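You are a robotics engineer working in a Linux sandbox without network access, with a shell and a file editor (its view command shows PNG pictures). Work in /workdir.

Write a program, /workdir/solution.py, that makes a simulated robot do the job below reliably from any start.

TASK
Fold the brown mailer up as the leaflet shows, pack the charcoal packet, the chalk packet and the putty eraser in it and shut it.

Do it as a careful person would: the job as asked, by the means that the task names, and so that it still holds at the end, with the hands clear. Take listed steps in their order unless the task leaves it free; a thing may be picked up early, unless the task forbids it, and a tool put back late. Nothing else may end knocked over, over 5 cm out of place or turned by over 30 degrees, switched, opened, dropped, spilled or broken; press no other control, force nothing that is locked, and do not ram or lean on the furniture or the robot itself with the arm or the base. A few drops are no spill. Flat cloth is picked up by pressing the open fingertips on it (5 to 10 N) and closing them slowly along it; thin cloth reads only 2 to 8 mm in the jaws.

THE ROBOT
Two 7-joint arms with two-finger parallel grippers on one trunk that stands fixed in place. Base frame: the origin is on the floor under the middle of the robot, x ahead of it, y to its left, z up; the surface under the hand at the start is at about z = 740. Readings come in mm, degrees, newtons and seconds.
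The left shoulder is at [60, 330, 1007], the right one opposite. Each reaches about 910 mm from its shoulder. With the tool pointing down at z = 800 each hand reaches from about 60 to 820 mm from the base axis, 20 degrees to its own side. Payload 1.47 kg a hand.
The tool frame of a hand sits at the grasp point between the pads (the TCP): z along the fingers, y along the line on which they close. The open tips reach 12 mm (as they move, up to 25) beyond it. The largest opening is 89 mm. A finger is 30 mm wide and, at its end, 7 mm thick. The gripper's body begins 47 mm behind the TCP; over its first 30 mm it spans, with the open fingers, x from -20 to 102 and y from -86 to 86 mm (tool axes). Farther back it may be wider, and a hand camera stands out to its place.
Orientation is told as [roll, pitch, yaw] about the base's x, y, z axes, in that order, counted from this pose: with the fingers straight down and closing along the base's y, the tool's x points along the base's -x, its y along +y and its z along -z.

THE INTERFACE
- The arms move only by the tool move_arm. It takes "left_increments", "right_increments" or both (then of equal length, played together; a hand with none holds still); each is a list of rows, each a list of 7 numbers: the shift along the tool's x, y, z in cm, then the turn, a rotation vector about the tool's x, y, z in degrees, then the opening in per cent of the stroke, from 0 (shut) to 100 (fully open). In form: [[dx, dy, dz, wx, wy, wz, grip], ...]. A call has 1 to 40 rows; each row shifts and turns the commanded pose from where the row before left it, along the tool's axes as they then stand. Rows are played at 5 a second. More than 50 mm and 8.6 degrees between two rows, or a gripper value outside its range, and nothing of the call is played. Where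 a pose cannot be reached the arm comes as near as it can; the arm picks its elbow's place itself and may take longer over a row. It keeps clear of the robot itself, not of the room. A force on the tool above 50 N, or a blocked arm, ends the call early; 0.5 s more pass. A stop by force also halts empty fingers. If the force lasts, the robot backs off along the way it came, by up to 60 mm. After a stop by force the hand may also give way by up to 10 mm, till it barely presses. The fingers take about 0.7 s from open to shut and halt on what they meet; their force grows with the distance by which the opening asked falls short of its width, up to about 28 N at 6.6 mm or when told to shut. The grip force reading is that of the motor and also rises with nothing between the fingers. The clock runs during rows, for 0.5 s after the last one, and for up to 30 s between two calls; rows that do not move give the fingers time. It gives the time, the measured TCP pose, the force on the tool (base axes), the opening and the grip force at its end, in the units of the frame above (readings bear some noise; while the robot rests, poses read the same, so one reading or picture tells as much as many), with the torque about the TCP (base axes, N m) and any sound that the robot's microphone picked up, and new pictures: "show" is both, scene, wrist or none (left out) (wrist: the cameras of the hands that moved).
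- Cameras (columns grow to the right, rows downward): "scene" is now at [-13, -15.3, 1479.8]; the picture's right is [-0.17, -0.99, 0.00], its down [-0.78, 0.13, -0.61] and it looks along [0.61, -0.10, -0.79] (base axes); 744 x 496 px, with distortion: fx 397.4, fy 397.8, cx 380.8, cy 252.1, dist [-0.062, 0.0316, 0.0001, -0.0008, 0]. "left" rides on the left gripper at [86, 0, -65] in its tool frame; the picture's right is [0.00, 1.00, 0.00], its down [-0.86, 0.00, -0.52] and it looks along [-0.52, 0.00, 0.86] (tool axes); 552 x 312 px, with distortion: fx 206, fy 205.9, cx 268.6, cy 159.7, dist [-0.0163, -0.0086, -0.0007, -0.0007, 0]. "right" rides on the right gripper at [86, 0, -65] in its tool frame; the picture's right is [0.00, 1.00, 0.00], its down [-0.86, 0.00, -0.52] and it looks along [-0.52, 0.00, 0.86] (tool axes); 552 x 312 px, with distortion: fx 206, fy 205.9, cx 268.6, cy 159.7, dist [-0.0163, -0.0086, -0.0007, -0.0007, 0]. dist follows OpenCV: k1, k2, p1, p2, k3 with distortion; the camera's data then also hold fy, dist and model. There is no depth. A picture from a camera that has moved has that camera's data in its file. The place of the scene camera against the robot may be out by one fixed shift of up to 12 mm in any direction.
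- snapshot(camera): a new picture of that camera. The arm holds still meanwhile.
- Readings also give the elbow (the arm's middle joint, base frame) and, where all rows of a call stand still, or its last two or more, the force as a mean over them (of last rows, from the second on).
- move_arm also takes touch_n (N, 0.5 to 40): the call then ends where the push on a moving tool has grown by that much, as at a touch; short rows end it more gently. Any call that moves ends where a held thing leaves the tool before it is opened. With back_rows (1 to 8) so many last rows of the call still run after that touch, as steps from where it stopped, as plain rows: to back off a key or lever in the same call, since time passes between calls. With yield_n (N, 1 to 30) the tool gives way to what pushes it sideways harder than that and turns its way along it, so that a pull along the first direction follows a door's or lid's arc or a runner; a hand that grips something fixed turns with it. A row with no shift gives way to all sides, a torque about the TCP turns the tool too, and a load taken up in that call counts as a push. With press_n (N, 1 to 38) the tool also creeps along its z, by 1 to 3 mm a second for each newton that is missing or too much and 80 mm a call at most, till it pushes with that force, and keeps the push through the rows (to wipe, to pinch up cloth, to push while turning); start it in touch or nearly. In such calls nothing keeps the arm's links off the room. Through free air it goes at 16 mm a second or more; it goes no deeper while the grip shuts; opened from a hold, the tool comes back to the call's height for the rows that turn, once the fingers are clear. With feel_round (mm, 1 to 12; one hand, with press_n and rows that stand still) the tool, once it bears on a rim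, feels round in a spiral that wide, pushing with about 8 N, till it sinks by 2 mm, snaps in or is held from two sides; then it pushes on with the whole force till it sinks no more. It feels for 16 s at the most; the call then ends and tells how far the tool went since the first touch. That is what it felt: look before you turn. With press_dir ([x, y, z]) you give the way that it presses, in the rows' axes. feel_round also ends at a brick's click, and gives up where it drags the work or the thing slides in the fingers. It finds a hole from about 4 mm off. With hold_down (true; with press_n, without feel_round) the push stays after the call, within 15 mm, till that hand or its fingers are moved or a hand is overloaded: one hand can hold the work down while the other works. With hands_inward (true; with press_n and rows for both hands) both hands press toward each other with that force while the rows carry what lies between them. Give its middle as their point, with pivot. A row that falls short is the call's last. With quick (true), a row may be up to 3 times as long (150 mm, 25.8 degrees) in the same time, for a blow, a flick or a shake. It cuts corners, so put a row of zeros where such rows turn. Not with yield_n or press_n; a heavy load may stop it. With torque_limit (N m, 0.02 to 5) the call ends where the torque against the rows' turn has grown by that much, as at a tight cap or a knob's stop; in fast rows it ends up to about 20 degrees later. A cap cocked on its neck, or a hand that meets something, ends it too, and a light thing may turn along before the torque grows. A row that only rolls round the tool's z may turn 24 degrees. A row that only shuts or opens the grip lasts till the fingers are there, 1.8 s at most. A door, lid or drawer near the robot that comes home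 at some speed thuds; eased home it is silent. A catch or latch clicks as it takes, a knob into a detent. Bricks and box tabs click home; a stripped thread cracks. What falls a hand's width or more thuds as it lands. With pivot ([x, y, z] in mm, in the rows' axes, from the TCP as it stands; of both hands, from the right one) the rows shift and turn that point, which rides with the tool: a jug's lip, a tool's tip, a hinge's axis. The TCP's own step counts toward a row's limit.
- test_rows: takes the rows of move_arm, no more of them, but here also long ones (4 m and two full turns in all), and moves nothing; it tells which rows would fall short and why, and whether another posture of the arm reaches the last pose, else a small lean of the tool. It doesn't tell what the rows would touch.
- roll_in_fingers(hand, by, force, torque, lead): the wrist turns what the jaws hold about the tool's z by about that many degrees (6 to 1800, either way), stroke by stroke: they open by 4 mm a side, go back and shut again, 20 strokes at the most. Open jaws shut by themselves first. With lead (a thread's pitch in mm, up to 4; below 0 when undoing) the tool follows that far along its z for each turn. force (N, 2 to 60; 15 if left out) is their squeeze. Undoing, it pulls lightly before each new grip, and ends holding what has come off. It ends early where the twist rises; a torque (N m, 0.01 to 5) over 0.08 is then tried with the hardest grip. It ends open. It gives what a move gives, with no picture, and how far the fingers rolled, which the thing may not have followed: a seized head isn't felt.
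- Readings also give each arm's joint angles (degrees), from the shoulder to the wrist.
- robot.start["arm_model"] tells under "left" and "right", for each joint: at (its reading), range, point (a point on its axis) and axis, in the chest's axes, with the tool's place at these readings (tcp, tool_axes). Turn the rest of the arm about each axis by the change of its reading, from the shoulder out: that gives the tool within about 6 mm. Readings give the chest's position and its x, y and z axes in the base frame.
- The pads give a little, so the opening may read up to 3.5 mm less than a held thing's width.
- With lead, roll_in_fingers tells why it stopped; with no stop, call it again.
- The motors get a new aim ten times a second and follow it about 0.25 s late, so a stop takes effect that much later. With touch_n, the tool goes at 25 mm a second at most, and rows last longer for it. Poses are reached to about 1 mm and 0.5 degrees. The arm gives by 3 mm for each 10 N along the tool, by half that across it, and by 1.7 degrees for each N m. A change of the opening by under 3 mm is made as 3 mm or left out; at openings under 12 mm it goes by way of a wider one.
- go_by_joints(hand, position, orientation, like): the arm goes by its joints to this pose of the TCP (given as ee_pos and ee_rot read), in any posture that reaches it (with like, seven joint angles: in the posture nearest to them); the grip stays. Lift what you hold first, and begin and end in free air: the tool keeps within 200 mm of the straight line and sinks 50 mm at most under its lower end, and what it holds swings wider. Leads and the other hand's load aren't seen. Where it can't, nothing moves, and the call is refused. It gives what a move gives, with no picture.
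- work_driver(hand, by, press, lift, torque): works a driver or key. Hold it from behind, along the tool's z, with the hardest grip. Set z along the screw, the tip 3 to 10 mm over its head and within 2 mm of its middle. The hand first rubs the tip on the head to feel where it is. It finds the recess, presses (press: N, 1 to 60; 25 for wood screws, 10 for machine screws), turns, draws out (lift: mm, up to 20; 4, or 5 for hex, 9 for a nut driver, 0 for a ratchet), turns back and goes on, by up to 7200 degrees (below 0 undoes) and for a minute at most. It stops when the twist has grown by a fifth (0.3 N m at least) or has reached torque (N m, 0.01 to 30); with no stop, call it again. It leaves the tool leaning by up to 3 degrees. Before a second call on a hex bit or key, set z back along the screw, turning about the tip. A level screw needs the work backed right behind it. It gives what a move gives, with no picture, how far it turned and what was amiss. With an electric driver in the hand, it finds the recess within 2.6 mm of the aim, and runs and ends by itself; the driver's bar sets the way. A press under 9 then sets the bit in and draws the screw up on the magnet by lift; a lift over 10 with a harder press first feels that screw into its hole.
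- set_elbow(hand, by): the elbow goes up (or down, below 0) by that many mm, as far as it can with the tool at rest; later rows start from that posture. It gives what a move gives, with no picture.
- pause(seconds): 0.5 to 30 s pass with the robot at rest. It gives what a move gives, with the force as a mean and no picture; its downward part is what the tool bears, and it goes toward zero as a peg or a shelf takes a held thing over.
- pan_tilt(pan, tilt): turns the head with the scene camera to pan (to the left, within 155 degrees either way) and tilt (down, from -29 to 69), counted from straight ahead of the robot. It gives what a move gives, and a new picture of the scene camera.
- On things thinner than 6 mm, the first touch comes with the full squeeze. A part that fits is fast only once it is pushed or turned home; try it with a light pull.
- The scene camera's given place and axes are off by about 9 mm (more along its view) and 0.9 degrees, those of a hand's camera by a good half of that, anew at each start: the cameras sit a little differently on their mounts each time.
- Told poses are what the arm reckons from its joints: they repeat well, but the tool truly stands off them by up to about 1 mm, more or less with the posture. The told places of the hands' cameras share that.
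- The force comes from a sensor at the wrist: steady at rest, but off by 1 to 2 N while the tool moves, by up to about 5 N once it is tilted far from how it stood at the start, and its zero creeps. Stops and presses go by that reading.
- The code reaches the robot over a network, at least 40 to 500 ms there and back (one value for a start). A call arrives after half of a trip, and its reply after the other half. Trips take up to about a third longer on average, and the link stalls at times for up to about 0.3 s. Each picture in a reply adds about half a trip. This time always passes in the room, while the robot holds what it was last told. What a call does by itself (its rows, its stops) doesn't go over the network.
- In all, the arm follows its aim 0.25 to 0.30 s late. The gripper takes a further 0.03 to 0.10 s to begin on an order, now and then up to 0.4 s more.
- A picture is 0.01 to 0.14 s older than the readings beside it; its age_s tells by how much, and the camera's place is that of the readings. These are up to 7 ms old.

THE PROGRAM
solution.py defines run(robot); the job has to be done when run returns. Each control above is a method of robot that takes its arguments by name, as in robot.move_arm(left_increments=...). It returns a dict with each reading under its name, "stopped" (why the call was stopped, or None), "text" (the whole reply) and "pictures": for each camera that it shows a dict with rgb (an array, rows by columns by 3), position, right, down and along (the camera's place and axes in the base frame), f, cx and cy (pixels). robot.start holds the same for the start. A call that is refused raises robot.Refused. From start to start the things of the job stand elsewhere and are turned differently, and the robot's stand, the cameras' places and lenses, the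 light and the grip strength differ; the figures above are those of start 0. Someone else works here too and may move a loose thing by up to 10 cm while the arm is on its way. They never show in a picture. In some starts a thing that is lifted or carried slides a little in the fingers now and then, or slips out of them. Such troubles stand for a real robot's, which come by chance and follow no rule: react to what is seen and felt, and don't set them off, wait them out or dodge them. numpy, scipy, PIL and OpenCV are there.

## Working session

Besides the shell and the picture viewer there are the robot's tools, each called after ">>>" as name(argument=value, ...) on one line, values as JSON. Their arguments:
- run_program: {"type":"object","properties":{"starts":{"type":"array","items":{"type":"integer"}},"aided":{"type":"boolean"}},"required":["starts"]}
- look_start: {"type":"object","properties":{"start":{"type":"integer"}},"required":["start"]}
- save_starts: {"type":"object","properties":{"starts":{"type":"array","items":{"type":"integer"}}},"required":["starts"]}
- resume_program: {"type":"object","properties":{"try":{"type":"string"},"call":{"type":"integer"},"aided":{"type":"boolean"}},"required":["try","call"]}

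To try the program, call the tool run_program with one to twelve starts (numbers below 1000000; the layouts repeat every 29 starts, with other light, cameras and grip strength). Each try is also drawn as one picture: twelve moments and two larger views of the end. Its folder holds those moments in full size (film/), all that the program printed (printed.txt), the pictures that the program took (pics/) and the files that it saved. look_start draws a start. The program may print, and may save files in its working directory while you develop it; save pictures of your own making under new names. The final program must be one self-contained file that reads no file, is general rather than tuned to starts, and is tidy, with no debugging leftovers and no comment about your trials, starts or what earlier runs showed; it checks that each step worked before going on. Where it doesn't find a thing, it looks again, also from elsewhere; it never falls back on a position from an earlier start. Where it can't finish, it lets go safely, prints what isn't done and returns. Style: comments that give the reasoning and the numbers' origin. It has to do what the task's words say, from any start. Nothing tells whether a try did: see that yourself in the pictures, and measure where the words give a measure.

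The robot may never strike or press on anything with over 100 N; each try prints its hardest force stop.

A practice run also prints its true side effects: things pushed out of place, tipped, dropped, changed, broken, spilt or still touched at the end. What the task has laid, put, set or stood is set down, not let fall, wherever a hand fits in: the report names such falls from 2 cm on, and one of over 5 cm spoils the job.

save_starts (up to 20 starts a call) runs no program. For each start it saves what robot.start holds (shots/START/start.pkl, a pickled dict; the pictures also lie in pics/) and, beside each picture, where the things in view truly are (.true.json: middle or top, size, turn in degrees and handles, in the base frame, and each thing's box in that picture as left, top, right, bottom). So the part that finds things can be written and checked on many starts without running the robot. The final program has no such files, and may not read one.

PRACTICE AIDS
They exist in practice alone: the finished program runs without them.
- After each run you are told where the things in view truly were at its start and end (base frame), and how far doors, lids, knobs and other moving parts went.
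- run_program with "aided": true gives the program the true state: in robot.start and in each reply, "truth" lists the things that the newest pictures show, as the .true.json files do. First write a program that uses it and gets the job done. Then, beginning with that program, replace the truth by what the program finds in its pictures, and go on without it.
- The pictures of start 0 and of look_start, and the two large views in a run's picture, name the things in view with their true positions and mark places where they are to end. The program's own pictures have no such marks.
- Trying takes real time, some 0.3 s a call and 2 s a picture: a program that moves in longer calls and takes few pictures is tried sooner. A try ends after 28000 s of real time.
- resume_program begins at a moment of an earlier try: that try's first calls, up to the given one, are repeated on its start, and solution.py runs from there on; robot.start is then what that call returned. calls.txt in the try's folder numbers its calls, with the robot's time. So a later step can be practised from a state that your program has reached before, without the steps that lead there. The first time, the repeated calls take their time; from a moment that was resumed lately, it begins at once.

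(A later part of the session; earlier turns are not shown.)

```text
truly, at the start (base frame, mm): brown mailer middle [370.0, 294.0, 741.0], turned -114.0 degrees; charcoal packet middle [389.0, -241.0, 757.0], turned -175.0 degrees; brown mailer inside top [374.0, 292.0, 743.0], turned -114.0 degrees; chalk packet middle [386.0, -155.0, 757.0], turned -178.0 degrees; putty eraser middle [383.0, -73.0, 757.0], turned 179.0 degrees; goods board middle [386.0, -159.0, 750.0], turned -178.0 degrees; brown mailer left back ear middle [495.0, 361.0, 741.0], turned to 0.0 degrees (shut 90.0, open 0.0); brown mailer left outer wall middle [423.0, 413.0, 741.0], turned to -0.0 degrees (shut 90.0, open 0.0); brown mailer back wall middle [450.0, 258.0, 741.0], turned to -0.0 degrees (shut 90.0, open 0.0); brown mailer left wall top middle [440.0, 449.0, 741.0], turned to 0.0 degrees (shut 90.0, open 0.0); brown mailer left lid wing middle [573.0, 322.0, 741.0], turned to 0.0 degrees (shut 90.0, open 0.0); brown mailer left inner wall middle [456.0, 484.0, 741.0], turned to 0.0 degrees (shut 90.0, open 0.0); brown mailer lid middle [529.0, 223.0, 741.0], turned to -0.0 degrees (shut 90.0, open 0.0); brown mailer left front ear middle [337.0, 432.0, 741.0], turned to -0.0 degrees (shut 90.0, open 0.0); brown mailer front wall middle [290.0, 330.0, 741.0], turned to -0.0 degrees (shut 90.0, open 0.0); brown mailer right lid wing middle [484.0, 124.0, 741.0], turned to 0.0 degrees (shut 90.0, open 0.0)
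truly, at the end (base frame, mm): brown mailer right wall top middle [431.0, 143.0, 815.0], turned to 88.1 degrees (shut 90.0, open 0.0); brown mailer left wall top middle [424.0, 323.0, 814.0], turned to 92.4 degrees (shut 90.0, open 0.0); brown mailer right outer wall middle [432.0, 140.0, 778.0], turned to 89.6 degrees (shut 90.0, open 0.0); brown mailer right lid wing middle [433.0, 153.0, 786.0], turned to 93.2 degrees (shut 90.0, open 0.0); brown mailer left outer wall middle [424.0, 327.0, 778.0], turned to 89.6 degrees (shut 90.0, open 0.0); goods board middle [385.0, -151.0, 750.0], turned -179.0 degrees; brown mailer left inner wall middle [425.0, 320.0, 779.0], turned to 87.1 degrees (shut 90.0, open 0.0); brown mailer lid middle [428.0, 233.0, 812.0], turned to 91.5 degrees (shut 90.0, open 0.0); brown mailer front wall middle [376.0, 231.0, 778.0], turned to 89.3 degrees (shut 90.0, open 0.0)
truly, parts that move: brown mailer left back ear turns from 90 (shut) to 0 (open) degrees: 0 at the start, -1.1 to 137.4 on the way, 89.5 at the end; brown mailer left outer wall turns from 90 (shut) to 0 (open) degrees: -0 at the start, -0 to 90.3 on the way, 89.6 at the end; brown mailer back wall turns from 90 (shut) to 0 (open) degrees: -0 at the start, -0 to 91.1 on the way, 91 at the end; brown mailer left wall top turns from 90 (shut) to 0 (open) degrees: 0 at the start, -0.1 to 99.4 on the way, 92.4 at the end; brown mailer left lid wing turns from 90 (shut) to 0 (open) degrees: 0 at the start, -6.4 to 157.6 on the way, 93.4 at the end; brown mailer left inner wall turns from 90 (shut) to 0 (open) degrees: 0 at the start, 0 to 109.3 on the way, 87.1 at the end; brown mailer lid turns from 90 (shut) to 0 (open) degrees: -0 at the start, -2.7 to 91.5 on the way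, 91.5 at the end; brown mailer left front ear turns from 90 (shut) to 0 (open) degrees: -0 at the start, -0 to 138.1 on the way, 89.5 at the end
The chalk packet: a pose was out of reach. Trying again.
The mailer is folded, packed and shut.

start 4193: the program ran to its end; ended at 479 s after 332 calls; force stops 0; side effects: none; picture: runs/115_start4193/film.png
truly, at the start (base frame, mm): brown mailer middle [324.0, 181.0, 741.0], turned -110.0 degrees; charcoal packet middle [397.0, -120.0, 757.0], turned 45.0 degrees; brown mailer inside top [328.0, 180.0, 743.0], turned -110.0 degrees; chalk packet middle [455.0, -184.0, 757.0], turned 42.0 degrees; putty eraser middle [509.0, -245.0, 757.0], turned 39.0 degrees; goods board middle [452.0, -181.0, 750.0], turned 42.0 degrees; brown mailer right lid wing middle [449.0, 19.0, 741.0], turned to 0.0 degrees (shut 90.0, open 0.0); brown mailer left back ear middle [445.0, 257.0, 741.0], turned to 0.0 degrees (shut 90.0, open 0.0); brown mailer back wall middle [407.0, 151.0, 741.0], turned to -0.0 degrees (shut 90.0, open 0.0); brown mailer left outer wall middle [369.0, 303.0, 741.0], turned to -0.0 degrees (shut 90.0, open 0.0); brown mailer left lid wing middle [525.0, 223.0, 741.0], turned to 0.0 degrees (shut 90.0, open 0.0); brown mailer lid middle [488.0, 121.0, 741.0], turned to -0.0 degrees (shut 90.0, open 0.0); brown mailer left wall top middle [383.0, 341.0, 741.0], turned to 0.0 degrees (shut 90.0, open 0.0); brown mailer right back ear middle [366.0, 46.0, 741.0], turned to 0.0 degrees (shut 90.0, open 0.0); brown mailer left inner wall middle [397.0, 377.0, 741.0], turned to 0.0 degrees (shut 90.0, open 0.0); brown mailer left front ear middle [282.0, 317.0, 741.0], turned to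 -0.0 degrees (shut 90.0, open 0.0)
truly, at the end (base frame, mm): brown mailer middle [422.0, 239.0, 741.0], turned -87.0 degrees; charcoal packet middle [397.0, -120.0, 757.0], turned 45.0 degrees; brown mailer inside top [426.0, 240.0, 743.0], turned -87.0 degrees; chalk packet middle [455.0, -184.0, 757.0], turned 42.0 degrees; putty eraser middle [509.0, -245.0, 757.0], turned 39.0 degrees; brown mailer left lid wing middle [509.0, 353.0, 856.0], turned to 0.0 degrees (shut 90.0, open 0.0); brown mailer right lid wing middle [521.0, 136.0, 856.0], turned to 0.1 degrees (shut 90.0, open 0.0); brown mailer tuck flap middle [543.0, 246.0, 935.0], turned to -0.0 degrees (shut 90.0, open 0.0); brown mailer right front ear middle [370.0, 124.0, 776.0], turned to 0.0 degrees (shut 90.0, open 0.0); brown mailer left front ear middle [381.0, 330.0, 780.0], turned to 82.6 degrees (shut 90.0, open 0.0); brown mailer right inner wall middle [434.0, 31.0, 742.0], turned to 0.1 degrees (shut 90.0, open 0.0); brown mailer left inner wall middle [411.0, 448.0, 742.0], turned to 0.1 degrees (shut 90.0, open 0.0); brown mailer left back ear middle [461.0, 342.0, 781.0], turned to 64.1 degrees (shut 90.0, open 0.0); brown mailer left wall top middle [413.0, 409.0, 742.0], turned to -0.1 degrees (shut 90.0, open 0.0); brown mailer right wall top middle [431.0, 70.0, 742.0], turned to -0.0 degrees (shut 90.0, open 0.0); brown mailer right back ear middle [492.0, 130.0, 774.0], turned to -1.3 degrees (shut 90.0, open 0.0)
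truly, parts that move: brown mailer right lid wing turns from 90 (shut) to 0 (open) degrees: 0 at the start, 0 to 0.1 on the way, 0.1 at the end; brown mailer left back ear turns from 90 (shut) to 0 (open) degrees: 0 at the start, -0.6 to 134.2 on the way, 64.1 at the end; brown mailer back wall turns from 90 (shut) to 0 (open) degrees: -0 at the start, -0 to 77.1 on the way, 70.1 at the end; brown mailer left outer wall turns from 90 (shut) to 0 (open) degrees: -0 at the start, -0 to 3.2 on the way, 0 at the end; brown mailer left lid wing turns from 90 (shut) to 0 (open) degrees: 0 at the start, 0 to 0 on the way, 0 at the end; brown mailer lid turns from 90 (shut) to 0 (open) degrees: -0 at the start, -0.4 to 6.5 on the way, 0.1 at the end; brown mailer left wall top turns from 90 (shut) to 0 (open) degrees: 0 at the start, -0.1 to 0.7 on the way, -0.1 at the end; brown mailer right back ear turns from 90 (shut) to 0 (open) degrees: 0 at the start, -1.4 to 0.1 on the way, -1.3 at the end
Trouble with the right end: the ears do not draw the long walls upright.
Trouble with the right end: the ears do not draw the long walls upright.
Trouble with the right end: the ears do not draw the long walls upright.
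Not done: the right end, the left end, packing the chalk packet, packing the putty eraser, packing the charcoal packet, the tuck, the left wing, the right wing, shutting the lid.

start 4212: the program ran to its end; ended at 1054 s after 531 calls; force stops 0; side effects: none; picture: runs/115_start4212/film.png
truly, at the start (base frame, mm): brown mailer middle [299.0, 194.0, 741.0], turned -82.0 degrees; charcoal packet middle [462.0, -105.0, 757.0], turned 15.0 degrees; brown mailer inside top [303.0, 195.0, 743.0], turned -82.0 degrees; chalk packet middle [480.0, -189.0, 757.0], turned 12.0 degrees; putty eraser middle [497.0, -269.0, 757.0], turned 9.0 degrees; goods board middle [479.0, -185.0, 750.0], turned 12.0 degrees; brown mailer back wall middle [386.0, 207.0, 741.0], turned to -0.0 degrees (shut 90.0, open 0.0); brown mailer lid middle [472.0, 219.0, 741.0], turned to -0.0 degrees (shut 90.0, open 0.0); brown mailer left back ear middle [369.0, 318.0, 741.0], turned to 0.0 degrees (shut 90.0, open 0.0); brown mailer left lid wing middle [455.0, 326.0, 741.0], turned to 0.0 degrees (shut 90.0, open 0.0); brown mailer right back ear middle [401.0, 95.0, 741.0], turned to 0.0 degrees (shut 90.0, open 0.0); brown mailer right lid wing middle [486.0, 111.0, 741.0], turned to 0.0 degrees (shut 90.0, open 0.0); brown mailer tuck flap middle [554.0, 231.0, 741.0], turned to -0.0 degrees (shut 90.0, open 0.0); brown mailer left outer wall middle [281.0, 323.0, 741.0], turned to -0.0 degrees (shut 90.0, open 0.0); blue t-shirt middle [665.0, -629.0, 735.0], its own corners (two of the hem, then the upper outer ends) [[670.0, -548.0, 702.0], [688.0, -624.0, 701.0], [567.0, -645.0, 701.0], [738.0, -568.0, 703.0]], the middle of its top edge [612.0, -721.0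, 702.0], 17% lying open; brown mailer right outer wall middle [317.0, 65.0, 741.0], turned to -0.0 degrees (shut 90.0, open 0.0)
truly, at the end (base frame, mm): brown mailer right wall top middle [414.0, 117.0, 815.0], turned to 88.2 degrees (shut 90.0, open 0.0); brown mailer left wall top middle [416.0, 297.0, 814.0], turned to 90.9 degrees (shut 90.0, open 0.0); brown mailer right outer wall middle [414.0, 114.0, 778.0], turned to 89.6 degrees (shut 90.0, open 0.0); brown mailer right lid wing middle [417.0, 127.0, 786.0], turned to 95.0 degrees (shut 90.0, open 0.0); brown mailer left outer wall middle [416.0, 301.0, 778.0], turned to 89.6 degrees (shut 90.0, open 0.0); brown mailer left inner wall middle [416.0, 294.0, 779.0], turned to 88.5 degrees (shut 90.0, open 0.0); goods board middle [479.0, -185.0, 750.0], turned 12.0 degrees; brown mailer lid middle [416.0, 207.0, 812.0], turned to 91.2 degrees (shut 90.0, open 0.0); brown mailer front wall middle [363.0, 208.0, 778.0], turned to 89.3 degrees (shut 90.0, open 0.0)
truly, parts that move: brown mailer back wall turns from 90 (shut) to 0 (open) degrees: -0 at the start, -0 to 91.1 on the way, 91 at the end; brown mailer lid turns from 90 (shut) to 0 (open) degrees: -0 at the start, -2.3 to 91.5 on the way, 91.2 at the end; brown mailer left back ear turns from 90 (shut) to 0 (open) degrees: 0 at the start, -1 to 137.1 on the way, 89.5 at the end; brown mailer left lid wing turns from 90 (shut) to 0 (open) degrees: 0 at the start, -6.8 to 158.5 on the way, 94.5 at the end; brown mailer right back ear turns from 90 (shut) to 0 (open) degrees: 0 at the start, -4.4 to 139.4 on the way, 89.5 at the end; brown mailer right lid wing turns from 90 (shut) to 0 (open) degrees: 0 at the start, 0 to 159.4 on the way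, 95 at the end; brown mailer tuck flap turns from 90 (shut) to 0 (open) degrees: -0 at the start, -0 to 131.8 on the way, 88.4 at the end; brown mailer left outer wall turns from 90 (shut) to 0 (open) degrees: -0 at the start, -0 to 90.1 on the way, 89.6 at the end
The mailer is folded, packed and shut.

start 4253: the program ran to its end; ended at 987 s after 540 calls; force stops 0; side effects: none; picture: runs/115_start4253/film.png
truly, at the start (base frame, mm): brown mailer middle [357.0, 189.0, 741.0], turned -72.0 degrees; charcoal packet middle [483.0, -201.0, 757.0], turned 7.0 degrees; brown mailer inside top [361.0, 190.0, 743.0], turned -72.0 degrees; chalk packet middle [488.0, -287.0, 757.0], turned 3.0 degrees; putty eraser middle [493.0, -369.0, 757.0], turned 0.0 degrees; brown mailer right back ear middle [474.0, 108.0, 741.0], turned to 0.0 degrees (shut 90.0, open 0.0); brown mailer back wall middle [441.0, 216.0, 741.0], turned to -0.0 degrees (shut 90.0, open 0.0); brown mailer right outer wall middle [397.0, 65.0, 741.0], turned to -0.0 degrees (shut 90.0, open 0.0); brown mailer right lid wing middle [556.0, 138.0, 741.0], turned to 0.0 degrees (shut 90.0, open 0.0); brown mailer lid middle [523.0, 242.0, 741.0], turned to -0.0 degrees (shut 90.0, open 0.0); brown mailer right wall top middle [409.0, 27.0, 741.0], turned to 0.0 degrees (shut 90.0, open 0.0); goods board middle [488.0, -283.0, 750.0], turned 3.0 degrees; brown mailer right front ear middle [309.0, 55.0, 741.0], turned to -0.0 degrees (shut 90.0, open 0.0); brown mailer right inner wall middle [421.0, -10.0, 741.0], turned to 0.0 degrees (shut 90.0, open 0.0); brown mailer front wall middle [274.0, 162.0, 741.0], turned to -0.0 degrees (shut 90.0, open 0.0); brown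 mailer left back ear middle [405.0, 322.0, 741.0], turned to 0.0 degrees (shut 90.0, open 0.0)
truly, at the end (base frame, mm): brown mailer right wall top middle [404.0, 67.0, 815.0], turned to 89.2 degrees (shut 90.0, open 0.0); brown mailer left wall top middle [435.0, 244.0, 814.0], turned to 91.2 degrees (shut 90.0, open 0.0); brown mailer right outer wall middle [403.0, 63.0, 778.0], turned to 89.6 degrees (shut 90.0, open 0.0); brown mailer right lid wing middle [408.0, 76.0, 786.0], turned to 94.4 degrees (shut 90.0, open 0.0); brown mailer left outer wall middle [436.0, 248.0, 778.0], turned to 89.6 degrees (shut 90.0, open 0.0); brown mailer left inner wall middle [434.0, 241.0, 779.0], turned to 88.2 degrees (shut 90.0, open 0.0); brown mailer lid middle [420.0, 155.0, 812.0], turned to 91.5 degrees (shut 90.0, open 0.0); goods board middle [488.0, -283.0, 750.0], turned 3.0 degrees; brown mailer back wall middle [470.0, 147.0, 778.0], turned to 91.0 degrees (shut 90.0, open 0.0); brown mailer front wall middle [368.0, 164.0, 778.0], turned to 89.3 degrees (shut 90.0, open 0.0)
truly, parts that move: brown mailer right back ear turns from 90 (shut) to 0 (open) degrees: 0 at the start, -3.6 to 134.1 on the way, 89.4 at the end; brown mailer back wall turns from 90 (shut) to 0 (open) degrees: -0 at the start, -0 to 91.1 on the way, 91 at the end; brown mailer right outer wall turns from 90 (shut) to 0 (open) degrees: -0 at the start, -0 to 90.3 on the way, 89.6 at the end; brown mailer right lid wing turns from 90 (shut) to 0 (open) degrees: 0 at the start, 0 to 158.5 on the way, 94.4 at the end; brown mailer lid turns from 90 (shut) to 0 (open) degrees: -0 at the start, -2.3 to 91.5 on the way, 91.5 at the end; brown mailer right wall top turns from 90 (shut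) to 0 (open) degrees: 0 at the start, -0.3 to 99 on the way, 89.2 at the end; brown mailer right front ear turns from 90 (shut) to 0 (open) degrees: -0 at the start, -0 to 143.1 on the way, 89.5 at the end; brown mailer right inner wall turns from 90 (shut) to 0 (open) degrees: 0 at the start, 0 to 109.2 on the way, 90.2 at the end
The mailer is folded, packed and shut.

start 4266: the program ran to its end; ended at 1030 s after 544 calls; force stops 0; side effects: none; picture: runs/115_start4266/film.png
truly, at the start (base frame, mm): brown mailer middle [499.0, 285.0, 741.0], turned -61.0 degrees; charcoal packet middle [625.0, -275.0, 757.0], turned -116.0 degrees; brown mailer inside top [502.0, 287.0, 743.0], turned -61.0 degrees; chalk packet middle [550.0, -233.0, 757.0], turned -119.0 degrees; putty eraser middle [478.0, -193.0, 757.0], turned -123.0 degrees; brown mailer right front ear middle [478.0, 144.0, 741.0], turned to -0.0 degrees (shut 90.0, open 0.0); brown mailer right outer wall middle [562.0, 171.0, 741.0], turned to -0.0 degrees (shut 90.0, open 0.0); brown mailer front wall middle [422.0, 242.0, 741.0], turned to 0.0 degrees (shut 90.0, open 0.0); brown mailer right wall top middle [581.0, 136.0, 741.0], turned to 0.0 degrees (shut 90.0, open 0.0); brown mailer right back ear middle [629.0, 228.0, 741.0], turned to 0.0 degrees (shut 90.0, open 0.0); brown mailer back wall middle [576.0, 328.0, 741.0], turned to -0.0 degrees (shut 90.0, open 0.0); brown mailer right inner wall middle [600.0, 102.0, 741.0], turned to 0.0 degrees (shut 90.0, open 0.0); brown mailer left front ear middle [368.0, 341.0, 741.0], turned to -0.0 degrees (shut 90.0, open 0.0); brown mailer left outer wall middle [435.0, 398.0, 741.0], turned to -0.0 degrees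 (shut 90.0, open 0.0); goods board middle [553.0, -235.0, 750.0], turned -119.0 degrees; brown mailer left back ear middle [519.0, 425.0, 741.0], turned to 0.0 degrees (shut 90.0, open 0.0)
truly, at the end (base frame, mm): brown mailer right wall top middle [428.0, 57.0, 815.0], turned to 88.9 degrees (shut 90.0, open 0.0); brown mailer left wall top middle [429.0, 237.0, 814.0], turned to 91.4 degrees (shut 90.0, open 0.0); brown mailer right outer wall middle [428.0, 53.0, 778.0], turned to 89.6 degrees (shut 90.0, open 0.0); brown mailer left outer wall middle [429.0, 240.0, 778.0], turned to 89.6 degrees (shut 90.0, open 0.0); brown mailer left inner wall middle [429.0, 233.0, 779.0], turned to 88.0 degrees (shut 90.0, open 0.0); brown mailer lid middle [429.0, 147.0, 812.0], turned to 91.5 degrees (shut 90.0, open 0.0); goods board middle [553.0, -235.0, 750.0], turned -119.0 degrees; brown mailer front wall middle [376.0, 147.0, 778.0], turned to 89.3 degrees (shut 90.0, open 0.0); brown mailer back wall middle [479.0, 146.0, 778.0], turned to 91.0 degrees (shut 90.0, open 0.0)
truly, parts that move: brown mailer right front ear turns from 90 (shut) to 0 (open) degrees: -0 at the start, -0 to 145.9 on the way, 89.5 at the end; brown mailer right outer wall turns from 90 (shut) to 0 (open) degrees: -0 at the start, -0 to 90.3 on the way, 89.6 at the end; brown mailer front wall turns from 90 (shut) to 0 (open) degrees: 0 at the start, 0 to 133.4 on the way, 89.3 at the end; brown mailer right wall top turns from 90 (shut) to 0 (open) degrees: 0 at the start, -0.3 to 99.2 on the way, 88.9 at the end; brown mailer right back ear turns from 90 (shut) to 0 (open) degrees: 0 at the start, -3.7 to 135.6 on the way, 89.5 at the end; brown mailer back wall turns from 90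 (shut) to 0 (open) degrees: -0 at the start, -0 to 91.1 on the way, 91 at the end; brown mailer right inner wall turns from 90 (shut) to 0 (open) degrees: 0 at the start, 0 to 109 on the way, 90.5 at the end; brown mailer left front ear turns from 90 (shut) to 0 (open) degrees: -0 at the start, -0 to 139.9 on the way, 89.5 at the end
The mailer is folded, packed and shut.

start 4300: the program ran to its end; ended at 1130 s after 533 calls; force stops 0; side effects: none; picture: runs/115_start4300/film.png
truly, at the start (base frame, mm): brown mailer middle [349.0, 205.0, 741.0], turned -59.0 degrees; charcoal packet middle [345.0, -186.0, 757.0], turned 77.0 degrees; brown mailer inside top [352.0, 207.0, 743.0], turned -59.0 degrees; chalk packet middle [427.0, -211.0, 757.0], turned 73.0 degrees; putty eraser middle [505.0, -235.0, 757.0], turned 70.0 degrees; goods board middle [423.0, -210.0, 750.0], turned 73.0 degrees; brown mailer back wall middle [425.0, 250.0, 741.0], turned to -0.0 degrees (shut 90.0, open 0.0); brown mailer right back ear middle [481.0, 152.0, 741.0], turned to 0.0 degrees (shut 90.0, open 0.0); brown mailer right outer wall middle [415.0, 93.0, 741.0], turned to -0.0 degrees (shut 90.0, open 0.0); brown mailer lid middle [499.0, 294.0, 741.0], turned to -0.0 degrees (shut 90.0, open 0.0); brown mailer right lid wing middle [553.0, 200.0, 741.0], turned to 0.0 degrees (shut 90.0, open 0.0); brown mailer right wall top middle [435.0, 59.0, 741.0], turned to 0.0 degrees (shut 90.0, open 0.0); brown mailer front wall middle [273.0, 160.0, 741.0], turned to 0.0 degrees (shut 90.0, open 0.0); brown mailer left back ear middle [366.0, 346.0, 741.0], turned to 0.0 degrees (shut 90.0, open 0.0); brown mailer right front ear middle [332.0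, 64.0, 741.0], turned to -0.0 degrees (shut 90.0, open 0.0); brown mailer left outer wall middle [283.0, 317.0, 741.0], turned to -0.0 degrees (shut 90.0, open 0.0)
truly, at the end (base frame, mm): brown mailer right wall top middle [439.0, 69.0, 815.0], turned to 87.5 degrees (shut 90.0, open 0.0); brown mailer left wall top middle [438.0, 249.0, 814.0], turned to 92.5 degrees (shut 90.0, open 0.0); brown mailer right outer wall middle [439.0, 65.0, 778.0], turned to 89.6 degrees (shut 90.0, open 0.0); brown mailer right lid wing middle [442.0, 79.0, 786.0], turned to 94.3 degrees (shut 90.0, open 0.0); goods board middle [423.0, -210.0, 750.0], turned 73.0 degrees; brown mailer left outer wall middle [438.0, 253.0, 778.0], turned to 89.6 degrees (shut 90.0, open 0.0); brown mailer left inner wall middle [438.0, 245.0, 779.0], turned to 86.9 degrees (shut 90.0, open 0.0); brown mailer lid middle [439.0, 159.0, 812.0], turned to 91.5 degrees (shut 90.0, open 0.0); brown mailer front wall middle [387.0, 159.0, 778.0], turned to 89.3 degrees (shut 90.0, open 0.0); brown mailer back wall middle [489.0, 159.0, 778.0], turned to 91.0 degrees (shut 90.0, open 0.0)
truly, parts that move: brown mailer back wall turns from 90 (shut) to 0 (open) degrees: -0 at the start, -0 to 91.1 on the way, 91 at the end; brown mailer right back ear turns from 90 (shut) to 0 (open) degrees: 0 at the start, -3.7 to 138 on the way, 89.4 at the end; brown mailer right outer wall turns from 90 (shut) to 0 (open) degrees: -0 at the start, -0 to 90.3 on the way, 89.6 at the end; brown mailer lid turns from 90 (shut) to 0 (open) degrees: -0 at the start, -2.7 to 91.5 on the way, 91.5 at the end; brown mailer right lid wing turns from 90 (shut) to 0 (open) degrees: 0 at the start, 0 to 158.6 on the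 way, 94.3 at the end; brown mailer right wall top turns from 90 (shut) to 0 (open) degrees: 0 at the start, -0.3 to 99.3 on the way, 87.5 at the end; brown mailer front wall turns from 90 (shut) to 0 (open) degrees: 0 at the start, 0 to 132.3 on the way, 89.3 at the end; brown mailer left back ear turns from 90 (shut) to 0 (open) degrees: 0 at the start, -1.3 to 134.9 on the way, 89.5 at the end
The mailer is folded, packed and shut.

start 4333: the program ran to its end; ended at 1005 s after 559 calls; force stops 0; side effects: none; picture: runs/115_start4333/film.png
truly, at the start (base frame, mm): brown mailer middle [378.0, 191.0, 741.0], turned -107.0 degrees; charcoal packet middle [419.0, -176.0, 757.0], turned 7.0 degrees; brown mailer inside top [381.0, 190.0, 743.0], turned -107.0 degrees; chalk packet middle [424.0, -262.0, 757.0], turned 3.0 degrees; putty eraser middle [429.0, -343.0, 757.0], turned 0.0 degrees; goods board middle [424.0, -258.0, 750.0], turned 3.0 degrees; brown mailer back wall middle [462.0, 166.0, 741.0], turned to -0.0 degrees (shut 90.0, open 0.0); brown mailer right back ear middle [427.0, 58.0, 741.0], turned to 0.0 degrees (shut 90.0, open 0.0); brown mailer lid middle [545.0, 141.0, 741.0], turned to -0.0 degrees (shut 90.0, open 0.0); brown mailer left back ear middle [493.0, 274.0, 741.0], turned to 0.0 degrees (shut 90.0, open 0.0); brown mailer right outer wall middle [340.0, 67.0, 741.0], turned to -0.0 degrees (shut 90.0, open 0.0); brown mailer front wall middle [294.0, 217.0, 741.0], turned to 0.0 degrees (shut 90.0, open 0.0); brown mailer left outer wall middle [416.0, 316.0, 741.0], turned to -0.0 degrees (shut 90.0, open 0.0); brown mailer right lid wing middle [512.0, 37.0, 741.0], turned to 0.0 degrees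 (shut 90.0, open 0.0); brown mailer left lid wing middle [575.0, 245.0, 741.0], turned to 0.0 degrees (shut 90.0, open 0.0); brown mailer right wall top middle [328.0, 29.0, 741.0], turned to 0.0 degrees (shut 90.0, open 0.0)
truly, at the end (base frame, mm): brown mailer right wall top middle [435.0, 48.0, 815.0], turned to 88.1 degrees (shut 90.0, open 0.0); brown mailer left wall top middle [454.0, 227.0, 814.0], turned to 92.2 degrees (shut 90.0, open 0.0); brown mailer right outer wall middle [435.0, 45.0, 778.0], turned to 89.6 degrees (shut 90.0, open 0.0); brown mailer right lid wing middle [438.0, 58.0, 786.0], turned to 95.2 degrees (shut 90.0, open 0.0); goods board middle [424.0, -258.0, 750.0], turned 3.0 degrees; brown mailer left outer wall middle [454.0, 231.0, 778.0], turned to 89.6 degrees (shut 90.0, open 0.0); brown mailer left inner wall middle [453.0, 224.0, 779.0], turned to 87.2 degrees (shut 90.0, open 0.0); brown mailer lid middle [445.0, 138.0, 812.0], turned to 91.5 degrees (shut 90.0, open 0.0); brown mailer front wall middle [393.0, 143.0, 778.0], turned to 89.3 degrees (shut 90.0, open 0.0); brown mailer back wall middle [495.0, 132.0, 778.0], turned to 91.0 degrees (shut 90.0, open 0.0)
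truly, parts that move: brown mailer back wall turns from 90 (shut) to 0 (open) degrees: -0 at the start, -0 to 91.1 on the way, 91 at the end; brown mailer right back ear turns from 90 (shut) to 0 (open) degrees: 0 at the start, -3.7 to 141.2 on the way, 89.4 at the end; brown mailer lid turns from 90 (shut) to 0 (open) degrees: -0 at the start, -2.5 to 91.5 on the way, 91.5 at the end; brown mailer left back ear turns from 90 (shut) to 0 (open) degrees: 0 at the start, -1.2 to 136.7 on the way, 89.5 at the end; brown mailer right outer wall turns from 90 (shut) to 0 (open) degrees: -0 at the start, -0 to 90.3 on the way, 89.6 at the end; brown mailer front wall turns from 90 (shut) to 0 (open) degrees: 0 at the start, 0 to 133.4 on the way, 89.3 at the end; brown mailer left outer wall turns from 90 (shut) to 0 (open) degrees: -0 at the start, -0 to 90.3 on the way, 89.6 at the end; brown mailer right lid wing turns from 90 (shut) to 0 (open) degrees: 0 at the start, 0 to 159.6 on the way, 95.2 at the end
Trouble with the left end: the box has slipped out of the fingers.
The mailer is folded, packed and shut.

start 4351: the program ran to its end; ended at 1011 s after 534 calls; force stops 0; side effects: none; picture: runs/115_start4351/film.png
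truly, at the start (base frame, mm): brown mailer middle [404.0, 183.0, 741.0], turned -67.0 degrees; charcoal packet middle [383.0, -301.0, 757.0], turned 178.0 degrees; brown mailer inside top [408.0, 185.0, 743.0], turned -67.0 degrees; chalk packet middle [390.0, -215.0, 757.0], turned 175.0 degrees; putty eraser middle [398.0, -134.0, 757.0], turned 172.0 degrees; goods board middle [390.0, -219.0, 750.0], turned 175.0 degrees; brown mailer back wall middle [485.0, 218.0, 741.0], turned to -0.0 degrees (shut 90.0, open 0.0); brown mailer left back ear middle [439.0, 321.0, 741.0], turned to 0.0 degrees (shut 90.0, open 0.0); brown mailer lid middle [565.0, 252.0, 741.0], turned to -0.0 degrees (shut 90.0, open 0.0); brown mailer right back ear middle [528.0, 113.0, 741.0], turned to 0.0 degrees (shut 90.0, open 0.0); brown mailer left outer wall middle [353.0, 303.0, 741.0], turned to -0.0 degrees (shut 90.0, open 0.0); brown mailer left lid wing middle [521.0, 351.0, 741.0], turned to 0.0 degrees (shut 90.0, open 0.0); brown mailer front wall middle [323.0, 149.0, 741.0], turned to 0.0 degrees (shut 90.0, open 0.0); brown mailer right outer wall middle [455.0, 63.0, 741.0], turned to -0.0 degrees (shut 90.0, open 0.0); brown mailer right lid wing middle [606.0, 151.0, 741.0], turned to 0.0 degrees (shut 90.0, open 0.0); brown mailer left wall top middle [337.0, 339.0, 741.0], turned to 0.0 degrees (shut 90.0, open 0.0)
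truly, at the end (base frame, mm): brown mailer right wall top middle [431.0, 72.0, 815.0], turned to 88.6 degrees (shut 90.0, open 0.0); brown mailer left wall top middle [424.0, 252.0, 814.0], turned to 90.7 degrees (shut 90.0, open 0.0); brown mailer right outer wall middle [431.0, 69.0, 778.0], turned to 89.6 degrees (shut 90.0, open 0.0); goods board middle [390.0, -219.0, 750.0], turned 175.0 degrees; brown mailer left outer wall middle [424.0, 256.0, 778.0], turned to 89.6 degrees (shut 90.0, open 0.0); brown mailer left inner wall middle [424.0, 248.0, 779.0], turned to 88.7 degrees (shut 90.0, open 0.0); brown mailer lid middle [428.0, 162.0, 812.0], turned to 91.5 degrees (shut 90.0, open 0.0); brown mailer front wall middle [376.0, 160.0, 778.0], turned to 89.3 degrees (shut 90.0, open 0.0); brown mailer back wall middle [478.0, 164.0, 778.0], turned to 91.0 degrees (shut 90.0, open 0.0)
truly, parts that move: brown mailer back wall turns from 90 (shut) to 0 (open) degrees: -0 at the start, -0 to 91.1 on the way, 91 at the end; brown mailer left back ear turns from 90 (shut) to 0 (open) degrees: 0 at the start, -1.2 to 136.9 on the way, 89.5 at the end; brown mailer lid turns from 90 (shut) to 0 (open) degrees: -0 at the start, -2.9 to 91.5 on the way, 91.5 at the end; brown mailer right back ear turns from 90 (shut) to 0 (open) degrees: 0 at the start, -3.7 to 135.2 on the way, 89.5 at the end; brown mailer left outer wall turns from 90 (shut) to 0 (open) degrees: -0 at the start, -0 to 90.3 on the way, 89.6 at the end; brown mailer left lid wing turns from 90 (shut) to 0 (open) degrees: 0 at the start, -8.1 to 156.9 on the way, 93.4 at the end; brown mailer front wall turns from 90 (shut) to 0 (open) degrees: 0 at the start, 0 to 133.9 on the way, 89.3 at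 the end; brown mailer right outer wall turns from 90 (shut) to 0 (open) degrees: -0 at the start, -0.1 to 90.3 on the way, 89.6 at the end
The mailer is folded, packed and shut.

start 4392: the program ran to its end; ended at 1095 s after 544 calls; force stops 0; side effects: none; picture: runs/115_start4392/film.png
truly, at the start (base frame, mm): brown mailer middle [516.0, 257.0, 741.0], turned -101.0 degrees; charcoal packet middle [567.0, -188.0, 757.0], turned 136.0 degrees; brown mailer inside top [520.0, 256.0, 743.0], turned -101.0 degrees; chalk packet middle [630.0, -130.0, 757.0], turned 132.0 degrees; putty eraser middle [691.0, -74.0, 757.0], turned 129.0 degrees; brown mailer right front ear middle [409.0, 163.0, 741.0], turned to -0.0 degrees (shut 90.0, open 0.0); brown mailer front wall middle [430.0, 274.0, 741.0], turned to -0.0 degrees (shut 90.0, open 0.0); brown mailer right outer wall middle [491.0, 129.0, 741.0], turned to -0.0 degrees (shut 90.0, open 0.0); goods board middle [627.0, -132.0, 750.0], turned 132.0 degrees; brown mailer right wall top middle [483.0, 90.0, 741.0], turned to 0.0 degrees (shut 90.0, open 0.0); brown mailer right inner wall middle [475.0, 52.0, 741.0], turned to 0.0 degrees (shut 90.0, open 0.0); brown mailer right back ear middle [579.0, 129.0, 741.0], turned to 0.0 degrees (shut 90.0, open 0.0); brown mailer back wall middle [603.0, 239.0, 741.0], turned to -0.0 degrees (shut 90.0, open 0.0); brown mailer left front ear middle [454.0, 384.0, 741.0], turned to -0.0 degrees (shut 90.0, open 0.0); brown mailer left outer wall middle [542.0, 384.0, 741.0], turned to -0.0 degrees (shut 90.0, open 0.0); brown mailer left back ear middle [623.0, 350.0, 741.0], turned to 0.0 degrees (shut 90.0, open 0.0)
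truly, at the end (base frame, mm): brown mailer right wall top middle [454.0, 120.0, 815.0], turned to 88.7 degrees (shut 90.0, open 0.0); brown mailer left wall top middle [425.0, 298.0, 814.0], turned to 91.9 degrees (shut 90.0, open 0.0); brown mailer right outer wall middle [454.0, 117.0, 778.0], turned to 89.6 degrees (shut 90.0, open 0.0); brown mailer right lid wing middle [455.0, 130.0, 786.0], turned to 92.2 degrees (shut 90.0, open 0.0); brown mailer left outer wall middle [425.0, 301.0, 778.0], turned to 89.6 degrees (shut 90.0, open 0.0); brown mailer left inner wall middle [426.0, 294.0, 779.0], turned to 87.5 degrees (shut 90.0, open 0.0); brown mailer lid middle [440.0, 209.0, 813.0], turned to 91.2 degrees (shut 90.0, open 0.0); brown mailer front wall middle [388.0, 201.0, 778.0], turned to 89.3 degrees (shut 90.0, open 0.0); goods board middle [627.0, -132.0, 750.0], turned 132.0 degrees
truly, parts that move: brown mailer right front ear turns from 90 (shut) to 0 (open) degrees: -0 at the start, -0 to 146.6 on the way, 89.4 at the end; brown mailer front wall turns from 90 (shut) to 0 (open) degrees: -0 at the start, -0 to 133.3 on the way, 89.3 at the end; brown mailer right outer wall turns from 90 (shut) to 0 (open) degrees: -0 at the start, -0 to 90.3 on the way, 89.6 at the end; brown mailer right wall top turns from 90 (shut) to 0 (open) degrees: 0 at the start, -0.3 to 99.3 on the way, 88.7 at the end; brown mailer right inner wall turns from 90 (shut) to 0 (open) degrees: 0 at the start, 0 to 108.6 on the way, 90.7 at the end; brown mailer right back ear turns from 90 (shut) to 0 (open) degrees: 0 at the start, -3.7 to 139.8 on the way, 89.4 at the end; brown mailer back wall turns from 90 (shut) to 0 (open) degrees: -0 at the start, -0 to 91.1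 on the way, 91 at the end; brown mailer left front ear turns from 90 (shut) to 0 (open) degrees: -0 at the start, -0 to 139.6 on the way, 89.5 at the end
The mailer is folded, packed and shut.
```

```bash
cd /workdir; ls runs/115_start4193 runs/115_start4193/film; ls runs/115_start4193/pics | wc -l; sed -n 150,335p runs/115_start4193/calls.txt | cut -c1-200
```

```text
runs/115_start4193:
calls.txt
film
film.png
pics
printed.txt
solution.py

runs/115_start4193/film:
00_0s.png
01_31s.png
02_70s.png
03_129s.png
04_206s.png
05_284s.png
06_360s.png
07_380s.png
08_411s.png
09_429s.png
10_459s.png
11_479s.png
268
150 281.3 s test_rows
151 283.7 s move_arm
152 283.8 s snapshot
153 284.0 s snapshot
154 284.1 s snapshot
155 286.2 s move_arm
156 288.1 s move_arm
157 289.5 s move_arm
158 290.9 s move_arm
159 295.6 s go_by_joints
160 295.7 s test_rows
161 297.9 s move_arm
162 297.9 s snapshot
163 298.0 s snapshot
164 298.1 s snapshot
165 300.5 s move_arm
166 304.7 s move_arm
167 313.3 s pause
168 317.5 s move_arm
169 319.1 s move_arm
170 319.2 s snapshot
171 319.3 s snapshot
172 319.4 s snapshot
173 321.3 s go_by_joints
174 321.4 s test_rows
175 323.6 s move_arm
176 323.7 s snapshot
177 323.8 s snapshot
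178 323.9 s snapshot
179 325.6 s move_arm
180 328.9 s move_arm
181 337.4 s pause
182 341.3 s move_arm
183 342.9 s move_arm
184 343.0 s snapshot
185 343.1 s snapshot
186 343.2 s snapshot
187 344.8 s move_arm
188 347.6 s move_arm
189 349.4 s move_arm
190 351.0 s move_arm
191 357.1 s go_by_joints
192 357.1 s test_rows
193 360.1 s move_arm
194 360.2 s snapshot
195 360.3 s snapshot
196 360.4 s snapshot
197 362.0 s move_arm
198 363.6 s move_arm
199 365.9 s move_arm
200 367.1 s move_arm
201 368.5 s move_arm
202 368.6 s snapshot
203 368.7 s snapshot
204 368.8 s snapshot
205 370.4 s move_arm
206 371.6 s move_arm
207 372.4 s move_arm
208 372.5 s snapshot
209 372.6 s snapshot
210 372.8 s snapshot
211 374.3 s move_arm
212 375.5 s move_arm
213 377.2 s move_arm
214 377.2 s snapshot
215 377.3 s snapshot
216 377.4 s snapshot
217 379.0 s move_arm
218 380.4 s move_arm
219 380.5 s snapshot
220 380.6 s snapshot
221 380.7 s snapshot
222 382.3 s move_arm
223 383.7 s move_arm
224 383.8 s snapshot
225 383.9 s snapshot
226 384.1 s snapshot
227 385.6 s move_arm
228 387.0 s move_arm
229 387.1 s snapshot
230 387.2 s snapshot
231 387.3 s snapshot
232 388.9 s move_arm
233 390.3 s move_arm
234 391.1 s move_arm
235 393.0 s move_arm
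236 395.3 s move_arm
237 398.0 s move_arm
238 399.4 s move_arm
239 400.4 s go_by_joints
240 400.4 s test_rows
241 402.8 s move_arm
242 402.9 s snapshot
243 403.1 s snapshot
244 403.1 s snapshot
245 404.7 s move_arm
246 406.3 s move_arm
247 408.2 s move_arm
248 409.5 s move_arm
249 410.9 s move_arm
250 411.0 s snapshot
251 411.1 s snapshot
252 411.2 s snapshot
253 412.8 s move_arm
254 413.8 s move_arm
255 414.6 s move_arm
256 415.4 s move_arm
257 415.5 s snapshot
258 415.6 s snapshot
259 415.7 s snapshot
260 417.3 s move_arm
261 418.8 s move_arm
262 418.9 s snapshot
263 419.0 s snapshot
264 419.1 s snapshot
265 420.7 s move_arm
266 422.1 s move_arm
267 422.1 s snapshot
268 422.3 s snapshot
269 422.4 s snapshot
270 424.0 s move_arm
271 425.4 s move_arm
272 425.4 s snapshot
273 425.6 s snapshot
274 425.7 s snapshot
275 427.2 s move_arm
276 428.7 s move_arm
277 428.8 s snapshot
278 428.9 s snapshot
279 429.0 s snapshot
280 430.6 s move_arm
281 432.0 s move_arm
282 432.8 s move_arm
283 434.6 s move_arm
284 436.9 s move_arm
285 438.7 s move_arm
286 440.1 s move_arm
287 441.1 s go_by_joints
288 441.2 s test_rows
289 443.6 s move_arm
290 443.6 s snapshot
291 443.7 s snapshot
292 443.8 s snapshot
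293 445.4 s move_arm
294 447.0 s move_arm
295 449.2 s move_arm
296 450.4 s move_arm
297 451.9 s move_arm
298 451.9 s snapshot
299 452.0 s snapshot
300 452.1 s snapshot
301 453.7 s move_arm
302 454.8 s move_arm
303 455.6 s move_arm
304 455.6 s snapshot
305 455.7 s snapshot
306 455.9 s snapshot
307 457.4 s move_arm
308 458.8 s move_arm
309 458.9 s snapshot
310 459.0 s snapshot
311 459.1 s snapshot
312 460.7 s move_arm
313 462.1 s move_arm
314 462.1 s snapshot
315 462.3 s snapshot
316 462.4 s snapshot
317 463.9 s move_arm
318 465.4 s move_arm
319 465.4 s snapshot
320 465.5 s snapshot
321 465.6 s snapshot
322 467.2 s move_arm
323 468.7 s move_arm
324 468.8 s snapshot
325 468.9 s snapshot
326 469.0 s snapshot
327 470.5 s move_arm
328 471.9 s move_arm
329 472.9 s move_arm
330 474.8 s move_arm
331 477.0 s move_arm
332 478.9 s move_arm
```

View /workdir/runs/115_start4193/film.png

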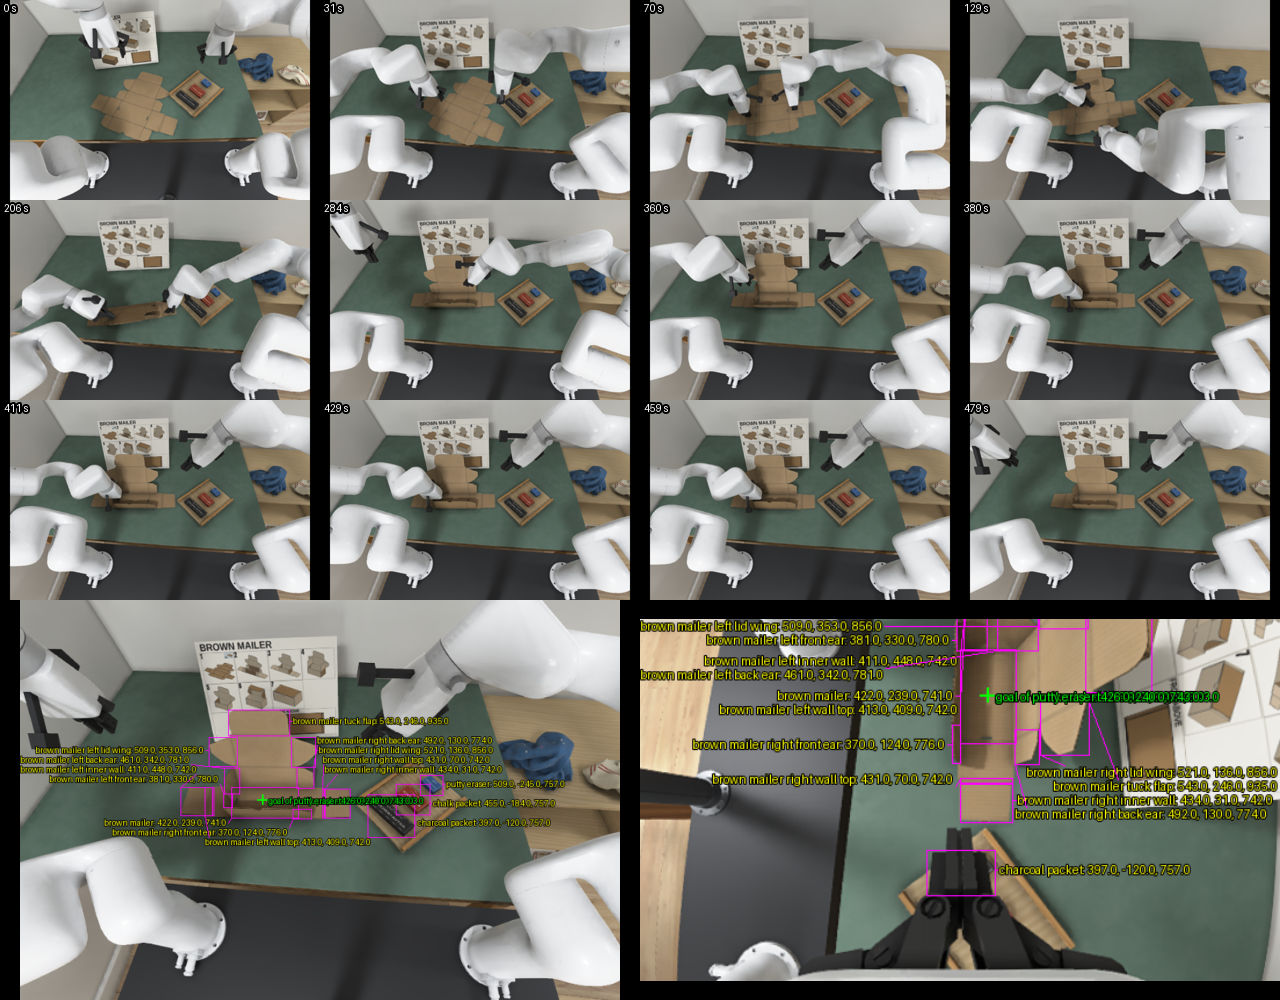

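```bash
cd /workdir; cat dev/load.py; head -75 dev/hook.py
```

```text
import glob,pickle,json,numpy as np
np.set_printoptions(precision=1,suppress=True,linewidth=200)
for f in sorted(glob.glob('/workdir/src/*.py')): exec(compile(open(f).read(),f,'exec'))
def shot(s):
    T={}
    for c in ['scene','left','right']:
        for t in json.load(open(f'/workdir/shots/{s}/pics/000_{c}.true.json'))['things']: T[t['name']]=t
    return pickle.load(open(f'/workdir/shots/{s}/start.pkl','rb')),T
def pic(path):
    d=json.load(open(path.replace('.png','.json'))); d={k:(np.array(v) if isinstance(v,list) else v) for k,v in d.items()}; d['rgb']=cv2.imread(path)[...,::-1]; return d
import os
def state(run,tag):
    d=pickle.load(open(f'/workdir/runs/{run}/state_{tag}.pkl','rb')); return d['errors'],Mailer(*d['mailer'])
def pics(run): return sorted((f for f in os.listdir(f'/workdir/runs/{run}/pics') if f.endswith('.png')),key=lambda f:int(f.split('_')[0]))
def vw(run,f,errors): return View(pic(f'/workdir/runs/{run}/pics/{f}'),errors[f.split('_')[1][:-4]])
def overlay(view,m,size=(552,368),zoom=True):
    im=np.ascontiguousarray(view.picture['rgb'][...,::-1]); k=3; im=cv2.resize(im,None,fx=k,fy=k,interpolation=cv2.INTER_CUBIC)
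    for f in m.faces()[::2]: cv2.polylines(im,[np.round((view.project(f)+.5)*k).astype(np.int32)],True,(0,255,255),1,cv2.LINE_AA)
    if zoom and im.shape[1]>2000:
        c=view.project([m.to_base((0,0,70))])[0]*k; im=cv2.getRectSubPix(im,(900,600),(float(c[0]),float(c[1])))
    return cv2.resize(im,size,interpolation=cv2.INTER_AREA)
def fake(run,tag):
    d=pickle.load(open(f'/workdir/runs/{run}/state_{tag}.pkl','rb'))
    class C: pass
    cell=C(); cell.errors=d['errors']; cell.mailer=Mailer(*d['mailer']); cell.room=Room.__new__(Room); vars(cell.room).update(d['room']); c=Chart.__new__(Chart); vars(c).update(d['room']['chart']); cell.room.chart=c
    return cell
def rebuild(run):
    "state pkl (errors, room) of a try made with the final build"
    P=pics(run); P=[p for p in P if int(p.split('_')[0])>3]
    class H:
        def __init__(s,n): s.name=n
        def swing(s,*a): pass
        def pose(s,*a,**k): pass
    class C:
        hands={1:H('right'),-1:H('left')}; errors={c:np.zeros(6) for c in('scene','right','left')}
        def call(s,*a,**k):
            assert 'scene' in P.pop(0)
        def view(s,c):
            f=P.pop(0); assert c in f,(c,f); return vw(run,f,s.errors)
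    cell=C(); scenes=[find_blank(cell),*calibrate(cell)]; room=Room(scenes,cell.mailer)
    pickle.dump(dict(n=0,errors=cell.errors,mailer=(cell.mailer.origin,cell.mailer.yaw,{}),room={k:(vars(v) if k=='chart' else v) for k,v in vars(room).items()},aims=None),open(f'/workdir/runs/{run}/state_x.pkl','wb'))
    return cell

# ======================================================= DEV ONLY (not in the final file)
import pickle,time,traceback
np.set_printoptions(precision=1,suppress=True,linewidth=220)
say=print
def print(*a):
    with open('log.txt','a') as f: say(*a,file=f)
    if DEV.get('loud') or 'TROUBLE' in str(a) or 'again' in str(a) or 'Trouble' in str(a): say(*a)
PIV={'back wall':(0,51.5),'front wall':(0,-51.5),'left outer wall':(-93.2,0),'right outer wall':(93.2,0)}
KEY={'back wall':'back','front wall':'front','lid':'lid','tuck flap':'tuck'}
for _n,_s in(('right',1),('left',-1)):
    for _a,_b in(('outer wall','outer'),('wall top','top'),('inner wall','inner'),('back ear','back ear'),('front ear','front ear'),('lid wing','wing')): KEY[f'{_n} {_a}']=(_b,_s)
def short(k): return k[0].upper() if isinstance(k,str) else 'RL'[k[1]<0]+''.join(w[0] for w in k[0].split())
DEV=dict(n=0,T={},quiet=False,t0=time.time())
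def truth_mailer():
    T=DEV['T']
    if 'brown mailer' not in T: return None
    m=T['brown mailer']; ang={KEY[k]:T[k]['now'] for k in KEY if k in T}
    P=[(p,T[k]['pivot'][:2]) for k,p in PIV.items() if k in T]+[((0,0),m['centre'][:2])]
    A,B=np.array([p[0] for p in P],float),np.array([p[1] for p in P],float); a=A-A.mean(0); b=B-B.mean(0)
    yaw=np.degrees(np.arctan2((a[:,0]*b[:,1]-a[:,1]*b[:,0]).sum(),(a*b).sum())) if len(A)>2 else m['yaw']
    return Mailer([*(B.mean(0)-rz(yaw)[:2,:2]@A.mean(0)),740.],yaw,ang)
def angs(A): return ' '.join(f'{short(k)}{v:.0f}' for k,v in A.items() if abs(v)>=1.5)
def log(cell,tag,*hands):
    t=truth_mailer()
    print(f"[{DEV['n']}] {tag}",*[f'{h.name[0]}{h.tip()}F{h.force()}' for h in hands],(angs(t.angles)+f" d{cell.mailer.from_base(t.origin)[:2]} {wrap(t.yaw-cell.mailer.yaw):.1f}") if t and cell.mailer else '')
class Spy:
    def __init__(s,r): s.r=r; s.start=r.start; s.Refused=r.Refused
    def __getattr__(s,k):
        def f(**a):
            DEV['n']+=1
            try: rep=getattr(s.r,k)(**a)
            except s.r.Refused as e: print('   refused',k,str(e)[:150]); raise
            if 'truth' in rep and rep.get('pictures') and 'scene' in rep['pictures']: DEV['T']={t['name'].replace('brown mailer ',''):t for t in rep['truth']}
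            if k=='move_arm':
                for n in('left','right'):
                    if n+'_increments' in a:
                        q=np.array(rep[n+'_joint angles']); room=np.minimum(q-LIM[0],LIM[1]-q)
                        if room.min()<6 or abs(q[1])<8: print(f"   ~{DEV['n']} NEAR {n[0]} {q.round()}",' < '.join(f.name for f in traceback.extract_stack()[-5:-8:-1]))
            for l in rep['text'].split('\n'):
                if not l.startswith(('time:','left_','right_','chest','head pan','left joints allow','right joints allow','stops so far','taken')) and 'as was asked' not in l and not (k=='test_rows' and OKTEXT in l): print(f"   >{DEV['n']}",k[:4],l[:230])
            return rep
        return f
LIM=np.array([[-175,-116,-175,-3,-175,-95,-175],[175,118,175,181,175,178,175]])
OKTEXT='every row is in reach'
_look=look
def look(cell,*a,**k):
    try: fit=_look(cell,*a,**k)
    except Trouble: log(cell,'LOOK FAILED'); raise
    t=truth_mailer(); bad=' '.join(f'{short(n)}~{cell.mailer.angles[n]:.0f}' for n in fit.sigma if n not in('x','y','yaw') and t and abs(cell.mailer.angles[n]-t.angles.get(n,0))>3)
    if not DEV['quiet']: log(cell,f'look n{fit.count} s{fit.spread:.2f} {bad} |')
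    return fit
def save(cell,tag):
    pickle.dump(dict(n=DEV['n'],errors=cell.errors,mailer=(cell.mailer.origin,cell.mailer.yaw,cell.mailer.angles),room=cell.room and {k:(vars(v) if k=='chart' else v) for k,v in vars(cell.room).items()},aims={s:tuple(h.aim) for s,h in cell.hands.items()}),open(f'state_{tag}.pkl','wb'))
    print(f"== {tag} done at call {DEV['n']} t={cell.reply['time']:.0f}s real={time.time()-DEV['t0']:.0f}s")
def load(robot,path):
    if 'arm_model' not in robot.start: robot.start['arm_model']=pickle.load(open('/workdir/shots/27/start.pkl','rb'))['arm_model']
    cell=Cell(Spy(robot)); d=pickle.load(open(f'/workdir/runs/{path}.pkl','rb')); DEV['n']=d['n']
    cell.errors=d['errors']; cell.mailer=Mailer(*d['mailer']); cell.room=Room.__new__(Room); vars(cell.room).update(d['room']); c=Chart.__new__(Chart); vars(c).update(d['room']['chart']); cell.room.chart=c
    for s,h in cell.hands.items(): h.aim=Pose(*d['aims'][s])
    return cell
def traced(name,*sides):
    f=globals()[name]
    def g(cell,*a,**k):
        r=f(cell,*a,**k); cell.view('scene'); DEV['n']+=0; log(cell,name,*cell.hands.values()); return r
    globals()[name]=g
def steps(cell,*names):
    table=dict(zip(ALL,STEPS))
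    for n in names:
        what,step=table[n]
        def wrapped(cell):
            try: step(cell)
            except Trouble as e:
                cell.view('scene'); log(cell,f'TROUBLE {e} @ '+' < '.join(f'{f.name}:{f.lineno}' for f in traceback.extract_tb(e.__traceback__)[:0:-1]),*cell.hands.values()); raise
        if not accomplish(cell,what,wrapped): say('GAVE UP',n); return
```

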